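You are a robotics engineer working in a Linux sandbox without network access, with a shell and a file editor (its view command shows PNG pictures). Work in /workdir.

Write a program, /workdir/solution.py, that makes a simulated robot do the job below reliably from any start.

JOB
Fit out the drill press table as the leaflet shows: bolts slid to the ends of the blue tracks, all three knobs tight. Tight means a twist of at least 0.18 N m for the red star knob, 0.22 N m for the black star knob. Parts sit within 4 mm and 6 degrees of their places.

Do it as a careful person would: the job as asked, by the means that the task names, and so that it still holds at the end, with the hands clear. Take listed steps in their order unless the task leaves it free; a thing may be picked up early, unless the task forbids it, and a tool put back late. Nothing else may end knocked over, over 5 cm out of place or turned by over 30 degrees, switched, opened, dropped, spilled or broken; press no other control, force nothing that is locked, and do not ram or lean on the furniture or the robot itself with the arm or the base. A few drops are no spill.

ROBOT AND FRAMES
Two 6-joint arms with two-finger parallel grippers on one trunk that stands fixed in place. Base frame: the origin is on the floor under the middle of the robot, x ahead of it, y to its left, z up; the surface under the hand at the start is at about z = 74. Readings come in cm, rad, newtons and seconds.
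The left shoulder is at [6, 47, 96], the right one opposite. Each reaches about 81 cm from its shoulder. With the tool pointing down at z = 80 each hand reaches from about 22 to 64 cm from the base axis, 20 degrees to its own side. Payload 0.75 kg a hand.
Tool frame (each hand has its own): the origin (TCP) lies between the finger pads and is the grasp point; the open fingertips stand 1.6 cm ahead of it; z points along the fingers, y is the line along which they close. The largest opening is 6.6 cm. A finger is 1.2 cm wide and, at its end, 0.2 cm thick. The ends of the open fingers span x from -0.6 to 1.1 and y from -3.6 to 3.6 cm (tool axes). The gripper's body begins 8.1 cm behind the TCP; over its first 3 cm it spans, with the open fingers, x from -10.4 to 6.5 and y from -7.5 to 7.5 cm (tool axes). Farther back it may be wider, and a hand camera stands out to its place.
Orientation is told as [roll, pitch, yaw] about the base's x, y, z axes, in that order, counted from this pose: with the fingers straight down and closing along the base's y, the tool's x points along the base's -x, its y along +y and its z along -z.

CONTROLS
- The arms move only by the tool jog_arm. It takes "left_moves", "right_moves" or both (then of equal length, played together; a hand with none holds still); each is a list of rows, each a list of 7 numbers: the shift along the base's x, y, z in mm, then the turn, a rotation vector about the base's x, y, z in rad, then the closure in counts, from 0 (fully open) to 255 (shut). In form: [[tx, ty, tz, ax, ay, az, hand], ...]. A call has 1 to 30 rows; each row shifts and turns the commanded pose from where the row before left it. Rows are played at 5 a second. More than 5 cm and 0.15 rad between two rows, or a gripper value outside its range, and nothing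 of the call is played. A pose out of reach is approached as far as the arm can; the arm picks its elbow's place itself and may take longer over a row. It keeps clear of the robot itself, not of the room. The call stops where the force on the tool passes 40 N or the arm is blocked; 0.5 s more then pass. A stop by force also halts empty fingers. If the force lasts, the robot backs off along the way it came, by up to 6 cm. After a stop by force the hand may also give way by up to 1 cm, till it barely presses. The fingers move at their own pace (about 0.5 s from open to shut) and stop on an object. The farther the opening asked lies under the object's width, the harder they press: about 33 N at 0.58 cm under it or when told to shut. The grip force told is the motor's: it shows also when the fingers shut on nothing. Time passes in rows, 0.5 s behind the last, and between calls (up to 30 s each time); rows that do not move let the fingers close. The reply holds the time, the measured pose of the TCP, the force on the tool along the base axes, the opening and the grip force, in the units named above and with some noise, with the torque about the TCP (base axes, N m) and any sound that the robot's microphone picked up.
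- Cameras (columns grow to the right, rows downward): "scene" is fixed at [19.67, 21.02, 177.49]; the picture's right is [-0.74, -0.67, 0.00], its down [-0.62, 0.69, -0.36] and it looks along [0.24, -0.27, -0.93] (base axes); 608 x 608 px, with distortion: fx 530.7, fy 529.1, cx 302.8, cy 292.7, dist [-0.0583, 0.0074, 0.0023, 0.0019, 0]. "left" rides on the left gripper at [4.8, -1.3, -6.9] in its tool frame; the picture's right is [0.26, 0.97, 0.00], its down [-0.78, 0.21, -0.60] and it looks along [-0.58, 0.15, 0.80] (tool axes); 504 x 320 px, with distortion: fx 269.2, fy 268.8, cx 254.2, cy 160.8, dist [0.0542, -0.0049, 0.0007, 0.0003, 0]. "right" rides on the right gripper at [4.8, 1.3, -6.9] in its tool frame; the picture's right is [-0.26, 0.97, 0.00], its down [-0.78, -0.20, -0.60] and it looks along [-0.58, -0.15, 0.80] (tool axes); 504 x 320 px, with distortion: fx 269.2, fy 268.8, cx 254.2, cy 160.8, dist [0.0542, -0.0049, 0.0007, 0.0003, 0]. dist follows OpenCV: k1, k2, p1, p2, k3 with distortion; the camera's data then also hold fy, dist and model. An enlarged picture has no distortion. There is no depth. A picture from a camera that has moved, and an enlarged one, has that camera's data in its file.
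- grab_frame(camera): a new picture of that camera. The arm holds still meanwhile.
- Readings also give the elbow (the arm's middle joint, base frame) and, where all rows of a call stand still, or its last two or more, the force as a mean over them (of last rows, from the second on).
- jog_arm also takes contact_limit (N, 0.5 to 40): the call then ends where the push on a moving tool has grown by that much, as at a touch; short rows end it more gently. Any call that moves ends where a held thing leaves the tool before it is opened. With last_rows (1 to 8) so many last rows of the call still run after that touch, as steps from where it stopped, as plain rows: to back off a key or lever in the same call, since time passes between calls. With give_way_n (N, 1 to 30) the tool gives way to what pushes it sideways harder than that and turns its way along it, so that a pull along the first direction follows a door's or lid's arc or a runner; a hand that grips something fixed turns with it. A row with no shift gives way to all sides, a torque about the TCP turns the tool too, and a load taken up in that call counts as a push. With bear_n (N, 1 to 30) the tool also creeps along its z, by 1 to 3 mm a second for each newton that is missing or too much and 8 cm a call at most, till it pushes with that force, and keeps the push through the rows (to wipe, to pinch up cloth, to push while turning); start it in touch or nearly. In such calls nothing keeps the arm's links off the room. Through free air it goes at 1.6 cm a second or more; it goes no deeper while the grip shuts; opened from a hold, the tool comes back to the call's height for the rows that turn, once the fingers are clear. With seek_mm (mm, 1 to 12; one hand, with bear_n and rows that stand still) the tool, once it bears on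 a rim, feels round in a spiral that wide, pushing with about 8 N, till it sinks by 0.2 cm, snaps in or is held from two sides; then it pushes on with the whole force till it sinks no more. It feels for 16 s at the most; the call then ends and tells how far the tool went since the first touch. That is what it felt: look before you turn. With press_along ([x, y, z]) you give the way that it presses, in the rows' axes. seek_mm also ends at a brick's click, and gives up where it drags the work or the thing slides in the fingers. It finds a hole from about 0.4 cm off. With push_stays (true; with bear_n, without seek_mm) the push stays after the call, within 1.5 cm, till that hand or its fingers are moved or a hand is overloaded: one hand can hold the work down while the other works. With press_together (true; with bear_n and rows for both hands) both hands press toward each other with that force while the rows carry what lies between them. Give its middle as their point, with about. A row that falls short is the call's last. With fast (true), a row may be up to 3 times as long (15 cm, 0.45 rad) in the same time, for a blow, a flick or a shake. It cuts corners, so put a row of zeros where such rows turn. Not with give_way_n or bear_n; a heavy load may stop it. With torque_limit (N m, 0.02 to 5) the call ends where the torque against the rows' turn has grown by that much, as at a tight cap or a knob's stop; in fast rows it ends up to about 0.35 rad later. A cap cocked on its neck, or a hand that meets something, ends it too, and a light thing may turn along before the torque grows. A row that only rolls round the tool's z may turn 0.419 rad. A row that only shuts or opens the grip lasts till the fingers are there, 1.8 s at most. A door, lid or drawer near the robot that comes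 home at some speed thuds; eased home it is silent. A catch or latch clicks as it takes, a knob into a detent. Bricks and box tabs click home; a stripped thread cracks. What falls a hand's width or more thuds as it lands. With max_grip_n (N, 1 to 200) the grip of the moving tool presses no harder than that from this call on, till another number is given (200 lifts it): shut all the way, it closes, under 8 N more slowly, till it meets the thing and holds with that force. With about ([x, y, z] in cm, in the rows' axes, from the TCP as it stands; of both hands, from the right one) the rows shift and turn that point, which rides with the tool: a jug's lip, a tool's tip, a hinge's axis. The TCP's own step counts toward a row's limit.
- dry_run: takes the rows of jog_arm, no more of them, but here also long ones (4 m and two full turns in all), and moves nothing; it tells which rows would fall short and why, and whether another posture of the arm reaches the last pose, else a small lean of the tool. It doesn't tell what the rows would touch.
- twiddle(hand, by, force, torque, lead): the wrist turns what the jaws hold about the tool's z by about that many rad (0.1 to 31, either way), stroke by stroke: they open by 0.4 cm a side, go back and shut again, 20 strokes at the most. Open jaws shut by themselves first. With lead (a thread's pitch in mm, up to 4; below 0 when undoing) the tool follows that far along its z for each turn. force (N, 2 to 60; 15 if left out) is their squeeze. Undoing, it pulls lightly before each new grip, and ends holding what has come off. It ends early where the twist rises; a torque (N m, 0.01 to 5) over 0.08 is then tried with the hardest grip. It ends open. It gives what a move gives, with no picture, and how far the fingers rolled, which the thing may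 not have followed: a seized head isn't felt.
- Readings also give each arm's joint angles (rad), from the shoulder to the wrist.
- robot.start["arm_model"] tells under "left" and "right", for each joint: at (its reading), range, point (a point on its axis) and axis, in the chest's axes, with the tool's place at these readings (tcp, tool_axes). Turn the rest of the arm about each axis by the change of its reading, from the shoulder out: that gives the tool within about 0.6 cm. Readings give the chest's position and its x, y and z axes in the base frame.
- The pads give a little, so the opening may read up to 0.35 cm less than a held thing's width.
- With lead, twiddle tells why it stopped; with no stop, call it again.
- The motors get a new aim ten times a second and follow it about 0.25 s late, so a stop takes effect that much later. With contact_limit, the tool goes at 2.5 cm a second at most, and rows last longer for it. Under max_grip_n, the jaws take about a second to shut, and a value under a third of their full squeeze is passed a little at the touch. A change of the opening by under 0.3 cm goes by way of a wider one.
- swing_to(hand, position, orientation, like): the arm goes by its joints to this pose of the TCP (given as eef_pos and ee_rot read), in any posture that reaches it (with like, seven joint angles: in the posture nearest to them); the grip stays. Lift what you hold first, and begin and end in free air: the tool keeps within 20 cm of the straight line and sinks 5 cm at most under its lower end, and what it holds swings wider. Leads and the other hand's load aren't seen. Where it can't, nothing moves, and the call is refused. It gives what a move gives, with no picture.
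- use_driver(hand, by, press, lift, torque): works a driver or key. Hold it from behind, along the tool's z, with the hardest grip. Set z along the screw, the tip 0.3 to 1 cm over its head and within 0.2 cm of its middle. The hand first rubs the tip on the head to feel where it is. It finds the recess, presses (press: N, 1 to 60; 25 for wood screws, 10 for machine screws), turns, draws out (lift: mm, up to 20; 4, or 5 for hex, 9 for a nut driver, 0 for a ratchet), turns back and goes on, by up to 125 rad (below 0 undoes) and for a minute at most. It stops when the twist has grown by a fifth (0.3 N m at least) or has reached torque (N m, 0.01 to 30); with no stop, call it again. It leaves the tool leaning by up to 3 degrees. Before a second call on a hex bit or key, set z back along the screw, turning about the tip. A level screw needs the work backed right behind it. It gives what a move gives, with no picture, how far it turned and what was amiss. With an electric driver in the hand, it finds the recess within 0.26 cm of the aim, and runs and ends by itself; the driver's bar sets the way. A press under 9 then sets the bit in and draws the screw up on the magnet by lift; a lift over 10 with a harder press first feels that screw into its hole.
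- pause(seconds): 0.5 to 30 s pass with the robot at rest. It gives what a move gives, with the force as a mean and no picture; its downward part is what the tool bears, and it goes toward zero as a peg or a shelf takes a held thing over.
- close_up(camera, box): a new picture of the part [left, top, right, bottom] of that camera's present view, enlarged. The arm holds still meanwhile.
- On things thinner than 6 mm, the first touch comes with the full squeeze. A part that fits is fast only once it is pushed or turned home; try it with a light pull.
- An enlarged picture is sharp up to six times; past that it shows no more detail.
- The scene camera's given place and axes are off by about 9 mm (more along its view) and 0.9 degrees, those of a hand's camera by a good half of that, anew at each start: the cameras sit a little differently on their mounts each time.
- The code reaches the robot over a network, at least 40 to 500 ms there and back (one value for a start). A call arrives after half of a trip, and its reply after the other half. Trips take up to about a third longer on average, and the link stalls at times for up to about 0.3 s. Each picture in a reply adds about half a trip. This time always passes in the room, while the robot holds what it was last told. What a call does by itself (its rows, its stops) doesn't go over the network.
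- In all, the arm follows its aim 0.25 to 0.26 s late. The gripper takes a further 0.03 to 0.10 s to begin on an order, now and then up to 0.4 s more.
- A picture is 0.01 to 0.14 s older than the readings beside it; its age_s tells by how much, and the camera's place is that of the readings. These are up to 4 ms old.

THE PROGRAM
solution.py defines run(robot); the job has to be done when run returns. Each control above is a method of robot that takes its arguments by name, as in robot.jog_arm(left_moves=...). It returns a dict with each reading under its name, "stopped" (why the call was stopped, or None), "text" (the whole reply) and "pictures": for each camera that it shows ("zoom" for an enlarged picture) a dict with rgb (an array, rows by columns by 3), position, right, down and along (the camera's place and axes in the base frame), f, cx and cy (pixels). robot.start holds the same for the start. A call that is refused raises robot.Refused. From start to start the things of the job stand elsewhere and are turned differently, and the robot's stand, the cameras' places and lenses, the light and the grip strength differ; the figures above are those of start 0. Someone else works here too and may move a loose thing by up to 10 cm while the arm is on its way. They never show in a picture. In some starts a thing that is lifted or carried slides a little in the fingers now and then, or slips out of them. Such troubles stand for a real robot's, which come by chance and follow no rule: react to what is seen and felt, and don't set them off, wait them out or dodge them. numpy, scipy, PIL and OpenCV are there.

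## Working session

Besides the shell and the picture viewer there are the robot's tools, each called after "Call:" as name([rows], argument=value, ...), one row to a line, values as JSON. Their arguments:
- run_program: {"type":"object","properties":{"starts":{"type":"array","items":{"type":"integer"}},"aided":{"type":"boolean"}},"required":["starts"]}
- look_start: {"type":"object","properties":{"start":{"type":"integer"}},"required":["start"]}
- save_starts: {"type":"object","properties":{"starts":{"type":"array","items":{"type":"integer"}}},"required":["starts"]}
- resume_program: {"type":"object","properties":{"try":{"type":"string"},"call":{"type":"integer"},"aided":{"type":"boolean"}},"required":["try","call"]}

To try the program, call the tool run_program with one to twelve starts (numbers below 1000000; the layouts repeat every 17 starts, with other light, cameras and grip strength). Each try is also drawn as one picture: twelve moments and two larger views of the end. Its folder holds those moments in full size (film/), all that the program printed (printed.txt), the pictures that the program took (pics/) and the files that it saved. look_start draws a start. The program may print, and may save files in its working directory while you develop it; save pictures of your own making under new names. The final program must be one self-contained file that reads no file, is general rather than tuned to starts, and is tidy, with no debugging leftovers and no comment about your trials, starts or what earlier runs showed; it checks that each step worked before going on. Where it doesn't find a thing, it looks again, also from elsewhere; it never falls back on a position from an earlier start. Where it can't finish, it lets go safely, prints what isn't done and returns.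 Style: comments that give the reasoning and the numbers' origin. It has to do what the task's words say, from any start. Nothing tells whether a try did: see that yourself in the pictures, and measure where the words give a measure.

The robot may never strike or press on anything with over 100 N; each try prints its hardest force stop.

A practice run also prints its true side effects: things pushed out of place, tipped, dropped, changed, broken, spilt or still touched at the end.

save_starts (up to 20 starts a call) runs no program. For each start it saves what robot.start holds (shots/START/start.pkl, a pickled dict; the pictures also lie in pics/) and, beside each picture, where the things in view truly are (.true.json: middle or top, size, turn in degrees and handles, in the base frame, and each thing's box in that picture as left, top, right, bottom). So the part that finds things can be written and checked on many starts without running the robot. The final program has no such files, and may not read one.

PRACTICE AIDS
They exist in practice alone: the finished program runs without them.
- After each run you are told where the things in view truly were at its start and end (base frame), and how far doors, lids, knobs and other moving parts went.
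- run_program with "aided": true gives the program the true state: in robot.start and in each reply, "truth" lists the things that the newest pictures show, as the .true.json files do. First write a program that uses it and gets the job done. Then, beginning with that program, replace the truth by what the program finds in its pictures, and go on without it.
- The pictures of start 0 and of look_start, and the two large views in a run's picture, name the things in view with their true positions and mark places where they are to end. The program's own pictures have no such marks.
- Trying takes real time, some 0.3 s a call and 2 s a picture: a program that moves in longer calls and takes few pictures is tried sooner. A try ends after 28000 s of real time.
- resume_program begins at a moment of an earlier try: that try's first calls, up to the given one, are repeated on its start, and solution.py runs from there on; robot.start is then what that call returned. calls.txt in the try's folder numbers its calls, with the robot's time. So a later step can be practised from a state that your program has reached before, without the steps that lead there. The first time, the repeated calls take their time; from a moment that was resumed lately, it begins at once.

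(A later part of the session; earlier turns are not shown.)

```bash
cd /workdir && cat src/a_base.py src/b_solid.py src/c_parts.py
```

```text
"""Fit out the drill press table: bolts, insert, fence, washers, knobs, stop block.

The arms are soft and read some degrees off, while the fits leave about a
millimetre. So nothing is placed by the readings alone:
- Every part has a model of solids. Its edges are matched to the pictures, and
  one Kalman filter holds the parts' poses, the joints' offsets and the
  cameras' mounts.
- The joints stick. So moves are made in joint space, each command leading its
  joint by its friction, and fine moves keep all joints sliding to the end.
- The table is first slid to a place where the hands reach all of its seats.

Lengths are in cm and angles in rad. A pose is a 4 x 4 matrix.
"""
import contextlib
import functools
import itertools

import cv2
import numpy as np
from scipy import ndimage
from scipy.spatial import ConvexHull, cKDTree
from scipy.spatial.transform import Rotation

BENCH = 74.0  # height of the bench top, from the task
UP = np.array([0.0, 0.0, 1.0])
DOWN = np.diag([-1.0, 1.0, -1.0])  # the tool's axes at zero roll, pitch and yaw


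class Failed(Exception):
    """A step did not work; the message says what was found."""


class Lost(Failed):
    """A thing is not where it was thought to be."""

    def __init__(self, thing):
        super().__init__(f"the {thing.name} is not where it was")
        thing.doubted = True


# ---------------------------------------------------------------- poses

def norm(v):
    return np.linalg.norm(v, axis=-1)


def unit(v):
    return np.asarray(v, float) / (norm(v)[..., None] + 1e-12)


def wrap(angle, period=2 * np.pi):
    return (angle + period / 2) % period - period / 2


def turn(vector):
    return cv2.Rodrigues(np.asarray(vector, float))[0]


def turn_of(matrix):
    return Rotation.from_matrix(matrix).as_rotvec()


def pose(axes=np.eye(3), place=(0, 0, 0)):
    result = np.eye(4)
    result[:3, :3], result[:3, 3] = axes, place
    return result


def shift(x=0.0, y=0.0, z=0.0):
    return pose(place=(x, y, z))


def level(x, y, z, yaw):
    return pose(turn(UP * yaw), (x, y, z))


def spread_over(T, shifts):
    """Copies of a pose, moved in the room by each of the shifts."""
    result = np.tile(T, (len(shifts), 1, 1))
    result[:, :3, 3] += shifts
    return result


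def grid(xs, ys):
    """Level points, one for each pair of an x and a y."""
    return np.stack(np.meshgrid(xs, ys, [0.0], indexing="ij"), -1)[:, :, 0]


def inset(points, outline):
    """How far each point lies inside a convex outline that runs counterclockwise."""
    inward = unit(np.cross(UP, np.roll(outline, -1, 0) - outline))
    return (points @ inward.T - (outline * inward).sum(1)).min(-1)


def yaw_of(T):
    return np.arctan2(T[1, 0], T[0, 0])


def inv(T):
    return pose(T[:3, :3].T, -T[:3, :3].T @ T[:3, 3])


def apply(T, points):
    return np.asarray(points, float) @ T[:3, :3].T + T[:3, 3]


def step(six):
    """The small motion (shift, rotation vector) as a pose."""
    return pose(turn(six[3:]), six[:3])


def step_of(T):
    return np.r_[T[:3, 3], turn_of(T[:3, :3])]


def squared(columns):
    """The rotation nearest to three rounded axes."""
    u, _, v = np.linalg.svd(np.array(columns, float).T)
    return u @ v


# ---------------------------------------------------------------- solids

# A colour is (mean log brightness, log red/green, log blue/green), measured in
# pictures against the bench mat beside it, so light and colour cast drop out.
# The last number is how far the brightness strays. Steel is grey on top, but
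# its sides mirror the room, and may be brighter or darker than anything.
COLOURS = {
    "bench": (0.0, 0.0, 0.0, 0.2), "birch": (0.45, 0.2, -0.15, 0.2),
    "pocket": (0.1, 0.2, -0.17, 0.3), "blue": (-0.03, -0.5, 0.39, 0.2),
    "slot": (-0.35, -0.5, 0.4, 0.3), "cherry": (0.17, 0.5, -0.24, 0.2),
    "scale": (0.25, 0.26, -1.2, 0.25), "fibre": (0.09, 0.37, -0.22, 0.2),
    "walnut": (-0.14, 0.34, -0.06, 0.2), "bore": (-0.8, 0.45, -0.3, 0.5),
    "grey": (0.35, 0.08, 0.08, 0.2), "recess": (-0.4, 0.07, 0.1, 0.4),
    "steel": (0.4, 0.08, 0.09, 0.45), "mirror": (0.4, 0.08, 0.09, 1.0),
    "brass": (-0.1, 0.32, -0.54, 0.5),
    "black": (-0.8, 0.1, 0.07, 0.3), "red": (-0.35, 1.25, 0.0, 0.25),
    "gold": (0.3, 0.3, -0.5, 0.35), "thread": (-0.8, 0.55, -0.65, 0.5),
    "finger": (-0.6, 0.14, 0.03, 0.7), "paper": (0.75, 0.08, 0.05, 0.2),
}
PAINT = {name: i for i, name in enumerate(COLOURS)}
PALETTE = np.array(list(COLOURS.values()))
# Side faces are darker than tops by this much; the rounded knobs show no such edge.
SHADE = np.array([0 if name in ("black", "red", "mirror") else 0.5 for name in COLOURS])
FAR = 1e6  # the depth of a ray that hits nothing


class Prism:
    """A convex solid between two level polygons, corners counterclockwise.

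    A cut is taken away from the shape's other solids and paints what it bares.
    A solid that is not sharp hides things, but its edges are not looked for.
    A telling one must be found, as it alone shows which way round its shape is.
    """

    def __init__(self, outline, z0, z1, colour, top=None, cut=False, sharp=True, telling=False):
        self.paint, self.cut, self.sharp, self.telling = PAINT[colour], cut, sharp, telling
        low = np.c_[outline, np.full(len(outline), z0)]
        high = np.c_[outline if top is None else top, np.full(len(outline), z1)]
        sides = unit(np.cross(np.roll(low, -1, 0) - low, high - low))
        self.normals = np.r_[sides, [UP, -UP]]
        self.offsets = np.r_[(sides * low).sum(1), z1, -z0]
        self.corners = np.r_[low, high]
        self.lines = [np.array(line) for a, b in
                      ((low, np.roll(low, -1, 0)), (high, np.roll(high, -1, 0)), (low, high))
                      for line in zip(a, b)]

    def edges(self, eye):
        return self.lines

    def distance(self, points):
        """A lower bound on the nearest point's distance; below zero if one is inside."""
        return (points @ self.normals.T - self.offsets).max(1).min(initial=FAR)

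    def span(self, eye, rays):
        """Where each ray enters and leaves, and the normals that face it there."""
        rate = rays @ self.normals.T
        depth = (self.offsets - self.normals @ eye) / np.where(abs(rate) < 1e-9, 1e-9, rate)
        enter, leave = np.where(rate < 0, depth, -FAR), np.where(rate >= 0, depth, FAR)
        return (enter.max(1), leave.min(1),
                self.normals[enter.argmax(1)], -self.normals[leave.argmin(1)])


class Round(Prism):
    """An upright cylinder."""

    def __init__(self, radius, z0, z1, colour, at=(0, 0), **kind):
        self.radius, self.at, self.heights = radius, np.array(at, float), (z0, z1)
        x, y = at
        super().__init__(rectangle(x - radius, x + radius, y - radius, y + radius),
                         z0, z1, colour, **kind)

    def rim(self, angles, z):
        return np.c_[self.at + self.radius * np.c_[np.cos(angles), np.sin(angles)],
                     np.broadcast_to(z, len(angles))]

    def edges(self, eye):
        rims = [self.rim(np.linspace(k, k + 1, 13) * np.pi / 2, z)
                for z in self.heights for k in range(4)]
        away = eye[:2] - self.at
        if norm(away) <= self.radius:
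            return rims
        towards, half = np.arctan2(away[1], away[0]), np.arccos(self.radius / norm(away))
        return rims + [self.rim(np.full(2, towards + s * half), self.heights) for s in (-1, 1)]

    def span(self, eye, rays):
        enter, leave, front, back = super().span(eye, rays)
        away, flat = eye[:2] - self.at, rays[:, :2]
        a, b = (flat * flat).sum(1) + 1e-12, flat @ away
        root = b * b - a * (away @ away - self.radius ** 2)
        near, far = ((-b + s * np.sqrt(abs(root))) / a for s in (-1, 1))
        out = [np.c_[(away + flat * t[:, None]) / self.radius, 0 * t] for t in (near, far)]
        return (np.where(root > 0, np.maximum(enter, near), FAR), np.minimum(leave, far),
                np.where((near > enter)[:, None], out[0], front),
                np.where((far < leave)[:, None], -out[1], back))


def rectangle(x0, x1, y0, y1):
    x0, x1, y0, y1 = *sorted((x0, x1)), *sorted((y0, y1))
    return np.array([(x0, y0), (x1, y0), (x1, y1), (x0, y1)], float)


def block(length, width, z0, z1, colour, at=(0, 0), **kind):
    return Prism(rectangle(-length / 2, length / 2, -width / 2, width / 2) + at,
                 z0, z1, colour, **kind)


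class Shape:
    """Solids less cuts. It looks the same after a turn by its period."""

    def __init__(self, solids, period=2 * np.pi):
        self.solids, self.period = solids, period
        corners = np.concatenate([s.corners for s in solids if not s.cut])
        self.low, self.high = corners.min(0), corners.max(0)
        self.hull = Prism(rectangle(self.low[0], self.high[0], self.low[1], self.high[1]),
                          self.low[2], self.high[2], "bench")
        self.radius = norm(corners[:, :2]).max()
        self.top = self.from_above(min(0.8, self.radius / 5), 0)[0]

    def from_above(self, pitch, border):
        """Points on the top surface, their paints, and the points of the border around."""
        axes = [np.linspace(a - border + 0.01, b + border - 0.01,
                            int((b - a + 2 * border) / pitch) + 2)
                for a, b in zip(self.low[:2], self.high[:2])]
        points = grid(*axes).reshape(-1, 3)
        depth, paint, _ = self.cast(1e4 * UP, points / 1e4 - UP)
        hit = depth < FAR
        points[hit, 2] = 1e4 - depth[hit]
        return points[hit], paint[hit], points[~hit]

    def cast(self, eye, rays):
        """The depth, paint and normal that each ray meets first."""
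        depth, paint = np.full(len(rays), FAR), np.zeros(len(rays), int)
        normal = np.tile(UP, (len(rays), 1))
        enter, leave = self.hull.span(eye, rays)[:2]
        near = np.flatnonzero((enter <= leave) & (leave > 0))
        if not len(near):
            return depth, paint, normal
        spans = [(s, s.span(eye, rays[near])) for s in self.solids]
        cuts = [(s.paint, span) for s, span in spans if s.cut]
        for solid, (enter, leave, facing, _) in spans:
            if solid.cut:
                continue
            colour = np.full(len(near), solid.paint)
            for cut_paint, (begin, end, _, wall) in cuts * 2:  # twice: cuts overlap
                inside = (begin <= enter) & (enter < end)
                if inside.any():
                    enter = np.where(inside, end, enter)
                    facing = np.where(inside[:, None], wall, facing)
                    colour[inside] = cut_paint
            hit = (0 < enter) & (enter < leave) & (enter < depth[near])
            depth[near[hit]], paint[near[hit]] = enter[hit], colour[hit]
            normal[near[hit]] = facing[hit]
        return depth, paint, normal


# ---------------------------------------------------------------- parts
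# Sizes are measured in enlarged pictures and in the leaflet's view from above.
# Each part's origin is the middle of its foot. The table's x runs along the
# fence, and its y along the tracks, from their mouths to their ends.

SKIN = 0.002  # lets a cut or an inlay break the surface that it lies in
TABLE_TOP = 2.4
TRACK_X, TRACK_MOUTH, TRACK_END = 9.5, -9.5, 7.44
CHANNEL_FLOOR, CHANNEL_ROOF = TABLE_TOP - 0.82, TABLE_TOP - 0.28
POCKET_Y, POCKET_WIDTH, POCKET_FLOOR = -1.2, 5.74, 1.0
BOLT_LENGTH, HEAD_LENGTH, HEAD_HEIGHT = 5.4, 2.4, 0.35
FENCE_Y = TRACK_END - HEAD_LENGTH / 2  # where the bolts stand when they are home
FENCE_TOP, STUD_X, STUD_TOP = 3.6, 2.5, 5.6
BLOCK_ROOF, BLOCK_TOP = 2.62, 3.8
WASHER_TOP, KNOB_TOP = 0.25, 2.2
BOARD_TOP, BOLT_SEAT, RIB_TOP = 1.4, 0.5, 2.2


def table_shape():
    top, at = TABLE_TOP, (0, POCKET_Y)
    solids = [block(28, 19, 0, top, "birch")]
    for length, width in ((POCKET_WIDTH, POCKET_WIDTH), (9.36, 2.36)):
        # The rim's 1 mm chamfer is as bright as the top; the edge shows below it.
        solids += [block(length, width, POCKET_FLOOR, top - 0.1, "pocket", at, cut=True),
                   block(length, width, top - 0.1 - SKIN, top + SKIN, "birch", at, cut=True,
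                         sharp=False, top=at + rectangle(-0.5, 0.5, -0.5, 0.5)
                         * (length + 0.2, width + 0.2))]
    for x in (-TRACK_X, TRACK_X):
        def strip(half, out, end=TRACK_END):
            return rectangle(x - half, x + half, TRACK_MOUTH - out, end)
        flare = strip(0.6, 2 * SKIN, TRACK_MOUTH + 0.45)
        flare[2:, 0] = x + 0.43, x - 0.43
        solids += [Prism(strip(0.955, SKIN), top - 0.95, top + SKIN, "blue"),
                   Prism(strip(0.87, 2 * SKIN), CHANNEL_FLOOR, CHANNEL_ROOF, "slot", cut=True),
                   Prism(strip(0.435, 2 * SKIN), CHANNEL_ROOF - SKIN, top + 2 * SKIN, "slot",
                         cut=True),
                   Prism(flare, CHANNEL_ROOF - SKIN, top + 2 * SKIN, "slot", cut=True)]
    return Shape(solids)


def octagon(radius):
    angles = np.arange(8) * np.pi / 4
    return radius * np.c_[np.cos(angles), np.sin(angles)]


def rod(radius, z0, z1, at=(0, 0), **kind):
    """A threaded rod with a chamfered, flat end."""
    return [Round(radius, z0, z1 - 0.18, "mirror", at, **kind),
            Prism(at + octagon(radius), z1 - 0.18, z1 - SKIN, "mirror",
                  top=at + octagon(radius - 0.1), sharp=False),
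            Round(radius - 0.1, z1 - SKIN, z1, "steel", at, **kind)]


def bolt_shape():
    nose = [(0.65, 0.75), (0.25, HEAD_LENGTH / 2), (-0.25, HEAD_LENGTH / 2), (-0.65, 0.75)]
    head = np.r_[nose, -np.array(nose)]
    return Shape([Prism(head, 0, HEAD_HEIGHT - SKIN, "mirror"),
                  Prism(head, HEAD_HEIGHT - SKIN, HEAD_HEIGHT, "steel"),
                  *rod(0.395, HEAD_HEIGHT, BOLT_LENGTH)], np.pi)


def fence_shape():
    solids = [block(28, 4, 0, FENCE_TOP, "cherry"),
              block(27.2, 2 * SKIN, 2.04, 3.26, "scale", (0, -2)),
              *rod(0.29, FENCE_TOP, STUD_TOP, (STUD_X, 0), telling=True)]
    sunk = FENCE_TOP - 0.18
    for at in ((-TRACK_X, 0), (TRACK_X, 0)):  # the holes are countersunk
        solids += [Prism(at + octagon(0.5), sunk - SKIN, FENCE_TOP + SKIN, "cherry",
                         top=at + octagon(0.75), cut=True, sharp=False),
                   Round(0.455, -SKIN, sunk, "bore", at, cut=True)]
    return Shape(solids)


def knob_shape(radius, hub, ring, colour):
    """A star of six barrel-shaped lobes on a hub, with a brass thread that shows on top."""
    solids = [Round(0.76 * radius, 1.0, KNOB_TOP, colour, sharp=False),
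              Round(hub, 0, 1.0, colour),
              Round(ring, 0, KNOB_TOP + SKIN, "gold"),
              Round(0.81 * ring, -SKIN, KNOB_TOP + 2 * SKIN, "thread", cut=True)]
    for a in np.arange(6) * np.pi / 3:
        solids.append(Round(radius / 4, 1.15, 1.87, colour,
                            0.75 * radius * np.array([np.cos(a), np.sin(a)])))
    return Shape(solids, np.pi / 3)


TABLE, BOLT, FENCE = table_shape(), bolt_shape(), fence_shape()
BLACK_KNOB, RED_KNOB = knob_shape(2.0, 0.92, 0.543, "black"), knob_shape(1.5, 0.8, 0.44, "red")
INSERT = Shape([block(5.6, 5.6, 0, TABLE_TOP - POCKET_FLOOR, "fibre")], np.pi / 2)
WASHER = Shape([Round(1.2, 0, WASHER_TOP - SKIN, "mirror"),
                Round(1.2, WASHER_TOP - SKIN, WASHER_TOP, "brass"),
                Round(0.47, -SKIN, WASHER_TOP + SKIN, "mirror", cut=True)], np.pi / 12)
STOP_BLOCK = Shape([block(3.6, 6.4, 0, BLOCK_TOP, "walnut"),
                    block(3.6 + SKIN, 4.2, -SKIN, BLOCK_ROOF, "walnut", cut=True),
                    Round(0.365, BLOCK_ROOF - SKIN, BLOCK_TOP + SKIN, "bore", cut=True)], np.pi)
BOLT_PLACES, WASHER_PLACES = (-7.5, -2.5), (2.5, 7.5)  # along the hardware board
BOARD = Shape([block(20, 6, 0, BOARD_TOP, "grey")]
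              + [block(1.52, 2.62, BOLT_SEAT, BOARD_TOP + SKIN, "recess", (x, 0), cut=True)
                 for x in BOLT_PLACES]
              + [block(0.96, 5.0, BOARD_TOP, RIB_TOP, "grey", (x, 0)) for x in WASHER_PLACES])
LEAFLET = Shape([Prism(rectangle(-21, 21, -0.1, 0.1), 0, 26.5, "paper",  # A3, leaning back
                       top=rectangle(-21, 21, 13.3, 13.5))])

DECKS = {TABLE: TABLE_TOP, FENCE: FENCE_TOP, BOARD: BOARD_TOP}  # where a thing may come to lie

TIP = 1.6  # the fingertips' lead on the TCP, from the task
TIP_ENDS = np.array([(-0.05, 0, TIP), (0.94, 0, TIP)])


@functools.lru_cache(64)
def jaws_shape(gap):
    """Both fingers in the tool's axes: wedges, as fitted to their outline at three openings."""
    def section(z, side):
        back = TIP - z
        return rectangle(TIP_ENDS[0, 0] - 0.348 * back, TIP_ENDS[1, 0] + 0.203 * back,
                         side * (gap / 2 + 0.094 * back), side * (gap / 2 + 0.145 + 0.426 * back))
    return Shape([Prism(section(z0, side), z0, z1, "finger", top=section(z1, side), sharp=z1 > 0)
                  for z0, z1 in ((-1.5, TIP), (-6, -1.5)) for side in (-1, 1)])


# The gripper's body, as the task gives it, and the camera on its side.
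HAND = [Prism(rectangle(-10.4, 6.5, -7.5, 7.5), -22, -8.1, "finger"),
        Prism(rectangle(2.8, 7.0, -3.5, 3.5), -8.1, -6.0, "finger")]
```

```bash
cd /workdir && cat src/d_edges.py src/e_belief.py src/g_search.py
```

```text
# ---------------------------------------------------------------- pictures

def colour_of(rgb):
    logs = np.log(np.maximum(rgb, 0) + 6)  # the 6 tames the grain in the blacks
    return np.stack([logs.mean(-1), logs[..., 0] - logs[..., 1],
                     logs[..., 2] - logs[..., 1]], -1)


class Picture:
    """A picture with its lens. The camera's axes are right, down and along."""

    def __init__(self, data, camera):
        self.camera, self.rgb = camera, np.asarray(data["rgb"], np.float32)
        self.size = np.array(self.rgb.shape[1::-1])
        self.f = np.array([data["f"], data.get("fy", data["f"])])
        self.centre = np.array([data["cx"], data["cy"]])
        self.dist = data.get("dist", [0] * 5)
        self.read = pose(squared([data[k] for k in ("right", "down", "along")]),
                         data["position"])
        self.covered = np.zeros((1, 1), bool)  # a coarse mask of what stands before the lens

    def project(self, points):
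        """Pixels of points in the camera's axes; far outside where not in view."""
        z = np.maximum(points[..., 2], 0.5)
        x, y = (np.clip(points[..., i] / z, -1.6, 1.6) for i in (0, 1))
        k1, k2, p1, p2 = self.dist[:4]
        r = x * x + y * y
        gain = 1 + k1 * r + k2 * r * r
        pixels = self.centre + self.f * np.stack(
            [x * gain + 2 * p1 * x * y + p2 * (r + 2 * x * x),
             y * gain + 2 * p2 * x * y + p1 * (r + 2 * y * y)], -1)
        return np.where(points[..., 2:] > 0.5, pixels, -1e4)

    def shows(self, pixels, border=0):
        return ((pixels >= border) & (pixels <= self.size - 1 - border)).all(-1)

    def cover(self, things):
        """Mark the pixels that these things hide, and a margin for their models' errors."""
        pixels = (np.indices((63, 40)).T.reshape(-1, 2) + 0.5) * self.size / (63, 40)
        rays = np.c_[(pixels - self.centre) / self.f, np.ones(len(pixels))]
        rays[:, :2] -= (self.project(rays) - pixels) / self.f  # undoes the distortion
        depth = render(staged(things, self.camera), rays)[0].reshape(40, 63)
        self.covered = ndimage.binary_dilation(depth < FAR, iterations=2)

    def clear(self, pixels):
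        cells = np.clip(pixels / self.size, 0, 0.999)[..., ::-1] * self.covered.shape
        return self.shows(pixels) & ~self.covered[tuple(np.moveaxis(cells.astype(int), -1, 0))]

    def sample(self, pixels):
        pixels = pixels.astype(np.float32)
        return cv2.remap(self.rgb, pixels[..., 0], pixels[..., 1], cv2.INTER_CUBIC,
                         borderMode=cv2.BORDER_REPLICATE)


def staged(things, camera, x=None):
    """A scene for a camera: each known thing's shape, its pose in the camera and its up."""
    back = inv(camera.pose(x))
    return [(t.shape, back @ t.pose(x), t.pose(x)[2, :3]) for t in things if t.known]


def render(scene, rays):
    """Depth and expected colour along rays."""
    depth, colour = np.full(len(rays), FAR), np.tile(PALETTE[0], (len(rays), 1))
    for shape, T, up in scene:
        d, paint, normal = shape.cast(inv(T)[:3, 3], rays @ T[:3, :3])
        hit = d < depth
        depth[hit], colour[hit] = d[hit], PALETTE[paint[hit]]
        colour[hit, 0] += SHADE[paint[hit]] * (np.maximum(normal[hit] @ up, 0) - 1)
    return depth, colour


def likeliest(score, covariance, count):
    """The step that scores best for its likelihood, by draws that close in on it."""
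    draws, best = np.random.default_rng(0), np.zeros(6)
    root = np.linalg.cholesky(covariance + 1e-12 * np.eye(6))
    for size in (1.0, 0.5, 0.25, 0.12):
        tried = np.r_[[best], best + size * draws.normal(size=(count, 6))]
        best = tried[(score(tried @ root.T, size) - 0.003 * (tried ** 2).sum(1)).argmax()]
    return root @ best


class Patch:
    """The colours that a shape and its surroundings should show, at points strewn over it."""

    WEIGHT = np.array([1, 2.5, 2.5])  # hue counts for more: shadows leave it alone

    def __init__(self, picture, shape, T, scene):
        self.picture, self.T = picture, T
        border = np.array([1, 1, 0]) * (0.5 + 0.1 * shape.radius)
        seen = apply(T, np.random.default_rng(0).uniform(
            shape.low - border, shape.high + border, (500, 3)))
        rays = seen / np.maximum(seen[:, 2:], 0.5)
        depth = shape.cast(inv(T)[:3, 3], rays @ T[:3, :3])[0][:, None]
        self.points = apply(inv(T), np.where(depth < FAR, rays * depth, seen))
        self.colours = render(scene, rays)[1][:, :3] * self.WEIGHT

    def likeness(self, steps, size=None):
        """How the picture correlates with them after each step; less if little is in view."""
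        moved = self.points @ Rotation.from_rotvec(steps[:, 3:]).as_matrix().transpose(0, 2, 1)
        pixels = self.picture.project(apply(self.T, moved + steps[:, None, :3]))
        clear = self.picture.clear(pixels)[..., None]
        a, b = ((c - (c * clear).sum(1, keepdims=True) / (clear.sum(1, keepdims=True) + 1e-6))
                * clear for c in (colour_of(self.picture.sample(pixels)) * self.WEIGHT,
                                  self.colours))
        return ((a * b).sum((1, 2)) / np.sqrt((a * a).sum((1, 2)) * (b * b).sum((1, 2)) + 1e-6)
                * np.minimum(1, clear.mean((1, 2)) / 0.4))


class Edges:
    """Points on those edges of a shape that should show, and where they do show."""

    SPACING = 5  # pixels between points; each is averaged over as many
    FLANK = 2.5  # pixels from an edge at which its two colours are read

    def __init__(self, picture, shape, T, scene):
        self.picture = picture
        outlines = [(s, line) for s in shape.solids if s.sharp for line in s.edges(inv(T)[:3, 3])]
        points, along, lines = self.strew(outlines, T)
        seen = apply(T, points)
        pixels = picture.project(seen)
        along = unit(picture.project(apply(T, points + 0.01 * along)) - pixels)
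        across = np.c_[-along[:, 1], along[:, 0]]
        rays = np.concatenate([seen / seen[:, 2:] + np.c_[across * s / picture.f, 0 * lines]
                               for s in (-self.FLANK, -0.5, 0.5, self.FLANK)])
        depth, colour = render(scene, rays)
        gap = depth.reshape(4, -1)[1:3] - seen[:, 2]
        far_a, a, b, far_b = colour.reshape(4, -1, 4)
        # Kept: not hidden, with a contrast, and with no other edge close beside it.
        keep = ((gap.min(0) > -0.3) & (gap.min(0) < 0.3) & (abs(b - a).max(1) > 0.17)
                & (abs(far_a - a).max(1) < 0.2) & (abs(far_b - b).max(1) < 0.2))
        self.points, self.lines, self.pixels = points[keep], lines[keep], pixels[keep]
        self.across, self.depth = across[keep], seen[keep, 2]
        self.contrast = (b - a)[keep, :3]
        self.stray = np.hypot(a[keep, 3], b[keep, 3])
        self.telling = np.array([s.telling for s, _ in outlines])[self.lines]

    def strew(self, outlines, T):
        picture, found = self.picture, [np.zeros((0, 7))]
        for number, (_, line) in enumerate(outlines):
            if len(line) == 2:  # in pieces, since one end may lie far out of view
                line = np.linspace(*line, 25)
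            pixels = picture.project(apply(T, line))
            inside = picture.shows(pixels, -150)
            run = np.r_[0, np.cumsum(norm(np.diff(pixels, axis=0)) * inside[1:] * inside[:-1])]
            count = int(run[-1] / self.SPACING + 0.5)
            if count:
                at = (np.arange(count) + 0.5) * run[-1] / count
                i = np.searchsorted(run, at) - 1
                piece = line[i + 1] - line[i]
                found.append(np.c_[line[i] + piece * ((at - run[i]) / np.diff(run)[i])[:, None],
                                   unit(piece), np.full(count, number)])
        found = np.concatenate(found)
        found = found[picture.shows(picture.project(apply(T, found[:, :3])), 5)]
        return found[:, :3], found[:, 3:6], found[:, 6].astype(int)

    def slopes(self, T):
        """Pixels across each edge for a small step of the shape, in its own axes."""
        seen = apply(T, self.points)
        g = self.across * self.picture.f / seen[:, 2:]
        g = np.c_[g, -(g * seen[:, :2]).sum(1) / seen[:, 2]] @ T[:3, :3]
        return np.c_[g, np.cross(self.points, g)]

    def moved(self, T):
        """Pixels by which each point has moved across its edge with the shape at T."""
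        return ((self.picture.project(apply(T, self.points)) - self.pixels) * self.across).sum(1)

    def scan(self, reach):
        """Score the steps in colour within reach pixels of each point, by half pixels."""
        flank = int(2 * self.FLANK)
        s = np.arange(-2 * reach - flank, 2 * reach + flank + 1) / 2
        line = self.pixels[:, None] + self.across[:, None] * s[:, None]
        along = self.across[:, None, ::-1] * (1, -1)
        rgb = sum(self.picture.sample(line + k * along) for k in range(-2, 3)) / 5
        steep = ndimage.convolve1d(norm(np.gradient(rgb, axis=1)), [0.25, 0.5, 0.25], axis=1)
        before, here, after = (steep[:, flank + k:len(s) - flank + k] for k in (-1, 0, 1))
        a, b = rgb[:, :-2 * flank], rgb[:, 2 * flank:]
        found, wanted = colour_of(b) - colour_of(a), self.contrast[:, None]
        # Shade gathers in slots and at a thing's foot. It deepens a step and washes out its hue.
        deeper = np.maximum(0, (found[..., 0] - wanted[..., 0]) * np.sign(wanted[..., 0]))
        hue = (0.05 + 0.25 * abs(wanted[..., 1:]).max(-1) + self.stray[:, None] ** 3 / 2
               + 0.1 * deeper)
        spread = np.stack([self.stray[:, None] + 0.25 * abs(wanted[..., 0]) + 0.6 * deeper,
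                           hue, hue], -1)
        agrees = np.where(self.stray[:, None] < 1,  # at a mirror, any step will do
                          (found * Patch.WEIGHT * unit(wanted * Patch.WEIGHT)).sum(-1),
                          norm(found * Patch.WEIGHT))
        crisp = here / (norm(b - a) + 10)  # a shadow's border is soft, an edge is not
        self.score = (np.exp(-0.5 * (((found - wanted) / spread) ** 2).sum(-1))
                      * np.clip(agrees / 0.3, 0, 1) * np.clip(crisp / 0.1, 0, 1) ** 2
                      * (here >= before) * (here > after) * (here > 1.5))
        self.offsets = s[flank:-flank] + 0.25 * (before - after) / np.minimum(
            before - 2 * here + after, -1e-6)
        self.reach = reach

    def vote(self, slopes, covariance):
        """The offsets of the likely pose that most points agree on."""
        def votes(steps, size):
            slack = max(3.0, 0.6 * size * self.reach)
            score = ndimage.gaussian_filter1d(ndimage.maximum_filter1d(
                self.score ** 0.5, int(slack), axis=1), slack / 3, axis=1)
            at = np.rint(2 * (steps @ slopes.T + self.reach)).astype(int)
            return (score[np.arange(len(slopes)), np.clip(at, 0, 4 * self.reach)]
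                    * (abs(at - 2 * self.reach) <= 2 * self.reach)).mean(1)
        return slopes @ likeliest(votes, covariance, 600)

    def pick(self, expected, width):
        """The best step near the expected offsets, and whether there is one."""
        grid = np.arange(-2 * self.reach, 2 * self.reach + 1) / 2
        score = self.score * np.exp(-0.5 * ((grid - expected[:, None]) / width) ** 2)
        return self.offsets[np.arange(len(score)), score.argmax(1)], score.max(1) > 0.08


# ---------------------------------------------------------------- belief

class Belief:
    """A Kalman filter over the corrections to all poses and calibrations."""

    def __init__(self):
        self.x, self.P = np.zeros(0), np.zeros((0, 0))

    def add(self, spread):
        slots = len(self.x) + np.arange(len(spread))
        self.x, self.P = np.pad(self.x, (0, len(slots))), np.pad(self.P, (0, len(slots)))
        self.reset(slots, spread)
        return slots

    def reset(self, slots, spread):
        self.x[slots] = self.P[slots] = self.P[:, slots] = 0
        self.P[slots, slots] = np.square(spread)

    def fade(self, slots, kept, noise):
        self.x[slots] *= kept
        self.P[slots] *= kept
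        self.P[:, slots] *= kept
        self.P[np.ix_(slots, slots)] += noise

    def derivative(self, function, x, slots):
        """How a pose steps, in its own axes, with each correction."""
        back, result = inv(function(x)), np.zeros((6, len(x)))
        for i in set(slots):
            T = back @ function(x + 1e-4 * (np.arange(len(x)) == i))
            result[:, i] = np.r_[T[:3, 3], T[2, 1], T[0, 2], T[1, 0]] / 1e-4
        return result

    def updated(self, x, H, misses, weights):
        """The belief after measurements that were linearised at x."""
        A = H.T @ (H * weights[:, None])
        P = np.linalg.solve(np.eye(len(x)) + self.P @ A, self.P)
        return self.x + P @ (H.T @ (weights * misses) + A @ (x - self.x)), (P + P.T) / 2


class Frame:
    """Something with an uncertain pose, in the room or riding on a parent."""

    def __init__(self, belief, base=np.eye(4), spread=np.zeros(6), parent=None):
        self.belief, self.own = belief, belief.add(np.zeros(6))
        self.put(base, spread, parent)

    def put(self, base, spread, parent=None):
        self.base, self.parent = base, parent
        self.belief.reset(self.own, spread)

    def loosen(self, spread, frame=None):
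        """Allow for a slip, given along and about its own axes or those of a pose."""
        T = np.eye(4) if frame is None else inv(self.pose()) @ frame
        R = T[:3, :3]
        root = np.block([[R, np.cross(T[:3, 3], R.T).T], [0 * R, R]]) * spread
        self.belief.fade(self.own, 1.0, root @ root.T)

    def slots(self):
        return np.r_[self.own, self.parent.slots()] if self.parent else self.own

    def local(self, x=None):
        return self.base @ step((self.belief.x if x is None else x)[self.own])

    def pose(self, x=None):
        return self.parent.pose(x) @ self.local(x) if self.parent else self.local(x)


class Thing(Frame):
    """A part of the job. Until it has been found, its place is not known."""

    def __init__(self, belief, name, shape):
        super().__init__(belief)
        self.name, self.shape, self.known = name, shape, False
        self.least = 0.37  # the share of its edges below which it counts as gone
        self.convincing = 1.2  # the score, of 2, that a search must reach; true finds get 1.3 up
        self.doubted = False  # it was let go of or missed, and has not been seen since

    def put(self, base, spread, parent=None):
        super().put(base, spread, parent)
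        self.known = True

    def resting(self, slack):
        """The spread of a pose that may be off by slack cm, but lies flat on its support."""
        return slack * np.array([1, 1, 0.005, 0.0005, 0.0005, min(0.2, 1 / self.shape.radius)])

    def moves(self):
        """The spreads of its pose if it has stayed put, and if it has been nudged."""
        return self.resting(0.04), self.resting(0.8)

    def supports(self):
        """What it rides on, down to the thing on the bench or the arm."""
        below = self.parent.supports() if isinstance(self.parent, Thing) else []
        return [self.parent, *below] if self.parent else []


class Leaflet(Thing):
    def resting(self, slack):
        """Its size and lean are only roughly known, so it must not gauge the camera."""
        return slack * np.array([1, 1, 0.5, 0.02, 0.02, 0.05])


def sight(picture, thing, T):
    """Take in that a search found the thing at T, to about 6 mm across the line of sight."""
    belief, camera = thing.belief, picture.camera
    D = belief.derivative(lambda x: inv(camera.pose(x)) @ thing.pose(x), belief.x,
                          np.r_[thing.slots(), camera.slots()])
    miss = step_of(inv(thing.pose()) @ T)
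    ray = unit(apply(inv(thing.pose()), camera.pose()[:3, 3]))
    across = np.eye(3) - np.outer(ray, ray)
    belief.x, belief.P = belief.updated(
        belief.x, np.r_[across @ D[:3], D[5:]],
        np.r_[across @ miss[:3], wrap(miss[5], thing.shape.period)],
        1 / np.array([0.6, 0.6, 0.6, 0.8 / thing.shape.radius]) ** 2)


def align(picture, thing, others):
    """Fit a thing to a picture; the belief is left as it is.

    Returns the share of the expected edge points that were found, or None if
    too little of the thing is in view to tell, and the belief after the fit.
    """
    belief, camera = thing.belief, picture.camera
    slots = np.r_[thing.slots(), camera.slots()]
    things = [thing] + [t for t in others if t is not thing]

    def in_camera(x):
        return inv(camera.pose(x)) @ thing.pose(x)

    def by_edges(x, P):
        for attempt in range(4):
            T = in_camera(x)
            edges = Edges(picture, thing.shape, T, staged(things, camera, x))
            if len(edges.points) < 10:
                return None, x, P
            D, slopes = belief.derivative(in_camera, x, slots), edges.slopes(T)
            covariance = D @ P @ D.T
            doubt = np.sqrt(((slopes @ covariance) * slopes).sum(1).max())
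            edges.scan(int(np.clip(3 * doubt, 6 if attempt == 1 else 3, 60)))
            expected = edges.vote(slopes, covariance) if doubt > 1.5 else np.zeros(len(slopes))
            width = (2.0 + 0.05 * edges.reach, 3.0, 1.5, 1.5)[attempt]
            offsets, found = edges.pick(expected, width)
            # An edge is located to 0.25 px and modelled to 0.12 mm. Its points share
            # these errors, so a whole edge counts as no more than four points.
            sigma = np.hypot(0.25, 0.012 * picture.f[0] / edges.depth)
            count = np.bincount(edges.lines, found)[edges.lines]
            weights = found * np.minimum(1, 4 / (count + 1e-6)) / sigma ** 2
            misses, off = offsets, offsets - expected
            for scale in (width, width / 2, 0, 0):
                robust = 1 / (1 + (off / np.maximum(scale, 2 * sigma)) ** 2)
                x, P = belief.updated(x, slopes @ D, misses, weights * robust)
                misses = off = offsets - edges.moved(in_camera(x))
            if attempt and abs(offsets - misses).max() < 1:
                break
        # Long edges count less in the share, so that a part slid along them is noticed.
        found &= abs(misses) < 0.5 + 2.5 * sigma
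        share = np.average(found, weights=np.bincount(edges.lines)[edges.lines] ** -0.5)
        if edges.telling.sum() > 7:
            # Where there is only wood, its grain passes for a third of these points.
            share = min(share, max(0.01, 1.5 * found[edges.telling].mean() - 0.5))
        return share, x, P

    x, P = belief.x, belief.P
    D = belief.derivative(in_camera, x, slots)
    covariance = D @ P @ D.T + 1e-12 * np.eye(6)
    doubt = np.sqrt(np.diag(covariance) @ np.repeat([0.5, 0.5 * thing.shape.radius ** 2], 3))
    near = 0.05 + 0.025 * thing.shape.radius
    if doubt < 2 * near:
        return by_edges(x, P)
    # Edges are easily mistaken for each other from far off. So the colours lead the way too.
    patch = Patch(picture, thing.shape, in_camera(x),
                  staged([t for t in things if t is thing or t.name != "fingers"], camera))
    jump = P @ D.T @ np.linalg.solve(covariance, likeliest(patch.likeness, covariance, 400))
    led = by_edges(x + jump, P * (near / doubt) ** 2)
    return led if (led[0] or 0) > 0.8 else max(led, by_edges(x, P), key=lambda fit: fit[0] or 0)

# ---------------------------------------------------------------- search

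class Survey:
    """One picture, laid flat on a grid over the bench, to find things anywhere in it."""

    PITCH = 0.5
    GRID = grid(np.arange(12, 92, PITCH), np.arange(-75, 80, PITCH))

    def __init__(self, picture):
        self.picture, self.layers = picture, {}
        self.back = inv(picture.camera.pose())
        # The mat is the commonest colour in the middle of the bench. Its brightness
        # is followed from place to place, as the light falls off.
        colour, seen = self.layer(0)
        middle = seen & (abs(self.GRID[..., 0] - 45) < 20) & (abs(self.GRID[..., 1]) < 55)
        sample = colour[middle & (colour[..., 1] < 0.1)][::7]
        if len(sample) < 50:
            raise Failed("the picture does not show the bench")
        guesses = sample[::len(sample) // 50]
        near = (abs(sample - guesses[:, None]) < (0.2, 0.04, 0.04)).all(-1)
        self.mat = sample[near[near.sum(1).argmax()]].mean(0)
        self.bare = seen & (abs(colour - self.mat) < (0.6, 0.08, 0.08)).all(-1)
        self.light = (ndimage.gaussian_filter((colour[..., 0] - self.mat[0]) * self.bare, 12)
                      / (ndimage.gaussian_filter(self.bare * 1.0, 12) + 0.02))

    def layer(self, height):
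        """The colours over the grid at this height, and where the picture shows them."""
        if height not in self.layers:
            pixels = self.picture.project(apply(self.back, self.GRID + (BENCH + height) * UP))
            self.layers[height] = colour_of(self.picture.sample(pixels)), self.picture.clear(pixels)
        return self.layers[height]

    def likeness(self, paint, height):
        colour, seen = self.layer(height)
        off = colour - self.mat - PALETTE[paint, :3]
        off[..., 0] -= self.light
        hue = 0.06 + 0.25 * abs(PALETTE[paint, 1:3]).max()
        return np.where(seen, 1 / (1 + ((off / (1.3 * PALETTE[paint, 3], hue, hue)) ** 2).sum(-1)
                                   ** 2 / 4), 0.2).astype(np.float32)

    def candidates(self, shape, floor=0.0, count=4):
        """Likely poses of a shape: its colours from above, with other colours around."""
        points, paints, border = shape.from_above(min(0.5, shape.radius / 8), 1.2)
        away, nearest = cKDTree(points[:, :2]).query(border[:, :2])
        border[:, 2] = points[nearest, 2]
        # Only the foot of a tall thing counts, as the rest may reach out of the picture.
        low = points[:, 2] < 4
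        points, paints, border = points[low], paints[low], border[low[nearest] & (away > 0.6)]
        groups = [(p, points[paints == p], min(1, 8 * (paints == p).mean())) for p in set(paints)]
        groups += [(np.bincount(paints).argmax(), border, -1), (PAINT["bench"], border, 0.6)]
        draws, probes, maps = np.random.default_rng(0), [], {}
        pad = int((shape.radius + 3) / self.PITCH)
        for paint, places, weight in groups:
            places = draws.permutation(places)[:int(60 * abs(weight)) + 1]
            for place in places:
                key = paint, round(floor + place[2])
                if key not in maps:
                    maps[key] = np.pad(self.likeness(*key), pad)
                probes.append((maps[key], place, np.float32(weight / len(places))))
        rows, columns = self.GRID.shape[:2]
        best, yaws = np.full((rows, columns), -FAR), np.zeros((rows, columns))
        for yaw in np.arange(0, shape.period, 0.7 / shape.radius / (1 + (shape.radius < 3))):
            score, R = np.zeros((rows, columns), np.float32), turn(UP * yaw)
            for likeness, place, weight in probes:
                i, j = pad + np.rint((R @ place)[:2] / self.PITCH).astype(int)
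                score += weight * likeness[i:i + rows, j:j + columns]
            yaws[score > best], best = yaw, np.maximum(best, score)
        peaks = np.argwhere((best == ndimage.maximum_filter(best, 9)) & (best > 0.45))
        return [self.corrected(level(*self.GRID[i, j, :2], BENCH + floor, yaws[i, j]))
                for i, j in sorted(peaks, key=lambda peak: -best[tuple(peak)])[:count]]

    def corrected(self, T):
        """A pose from the grid, for what has been learnt about the camera since that was laid."""
        camera = self.picture.camera.pose()
        eye, seen = camera[:3, 3], camera @ self.back @ T
        ray = seen[:3, 3] - eye
        return level(*eye + ray * (T[2, 3] - eye[2]) / ray[2], yaw_of(seen))

    def bench(self, outline):
        """An outline of the bench in the camera's axes, widened by the largest stretch of mat."""
        labels = ndimage.label(ndimage.binary_opening(self.bare, iterations=2))[0]
        largest = labels == np.bincount(labels.ravel(), minlength=2)[1:].argmax() + 1
        places = np.r_[self.GRID[largest] + BENCH * UP, apply(inv(self.back), outline)]
        return apply(self.back, places[ConvexHull(places[:, :2]).vertices])
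```

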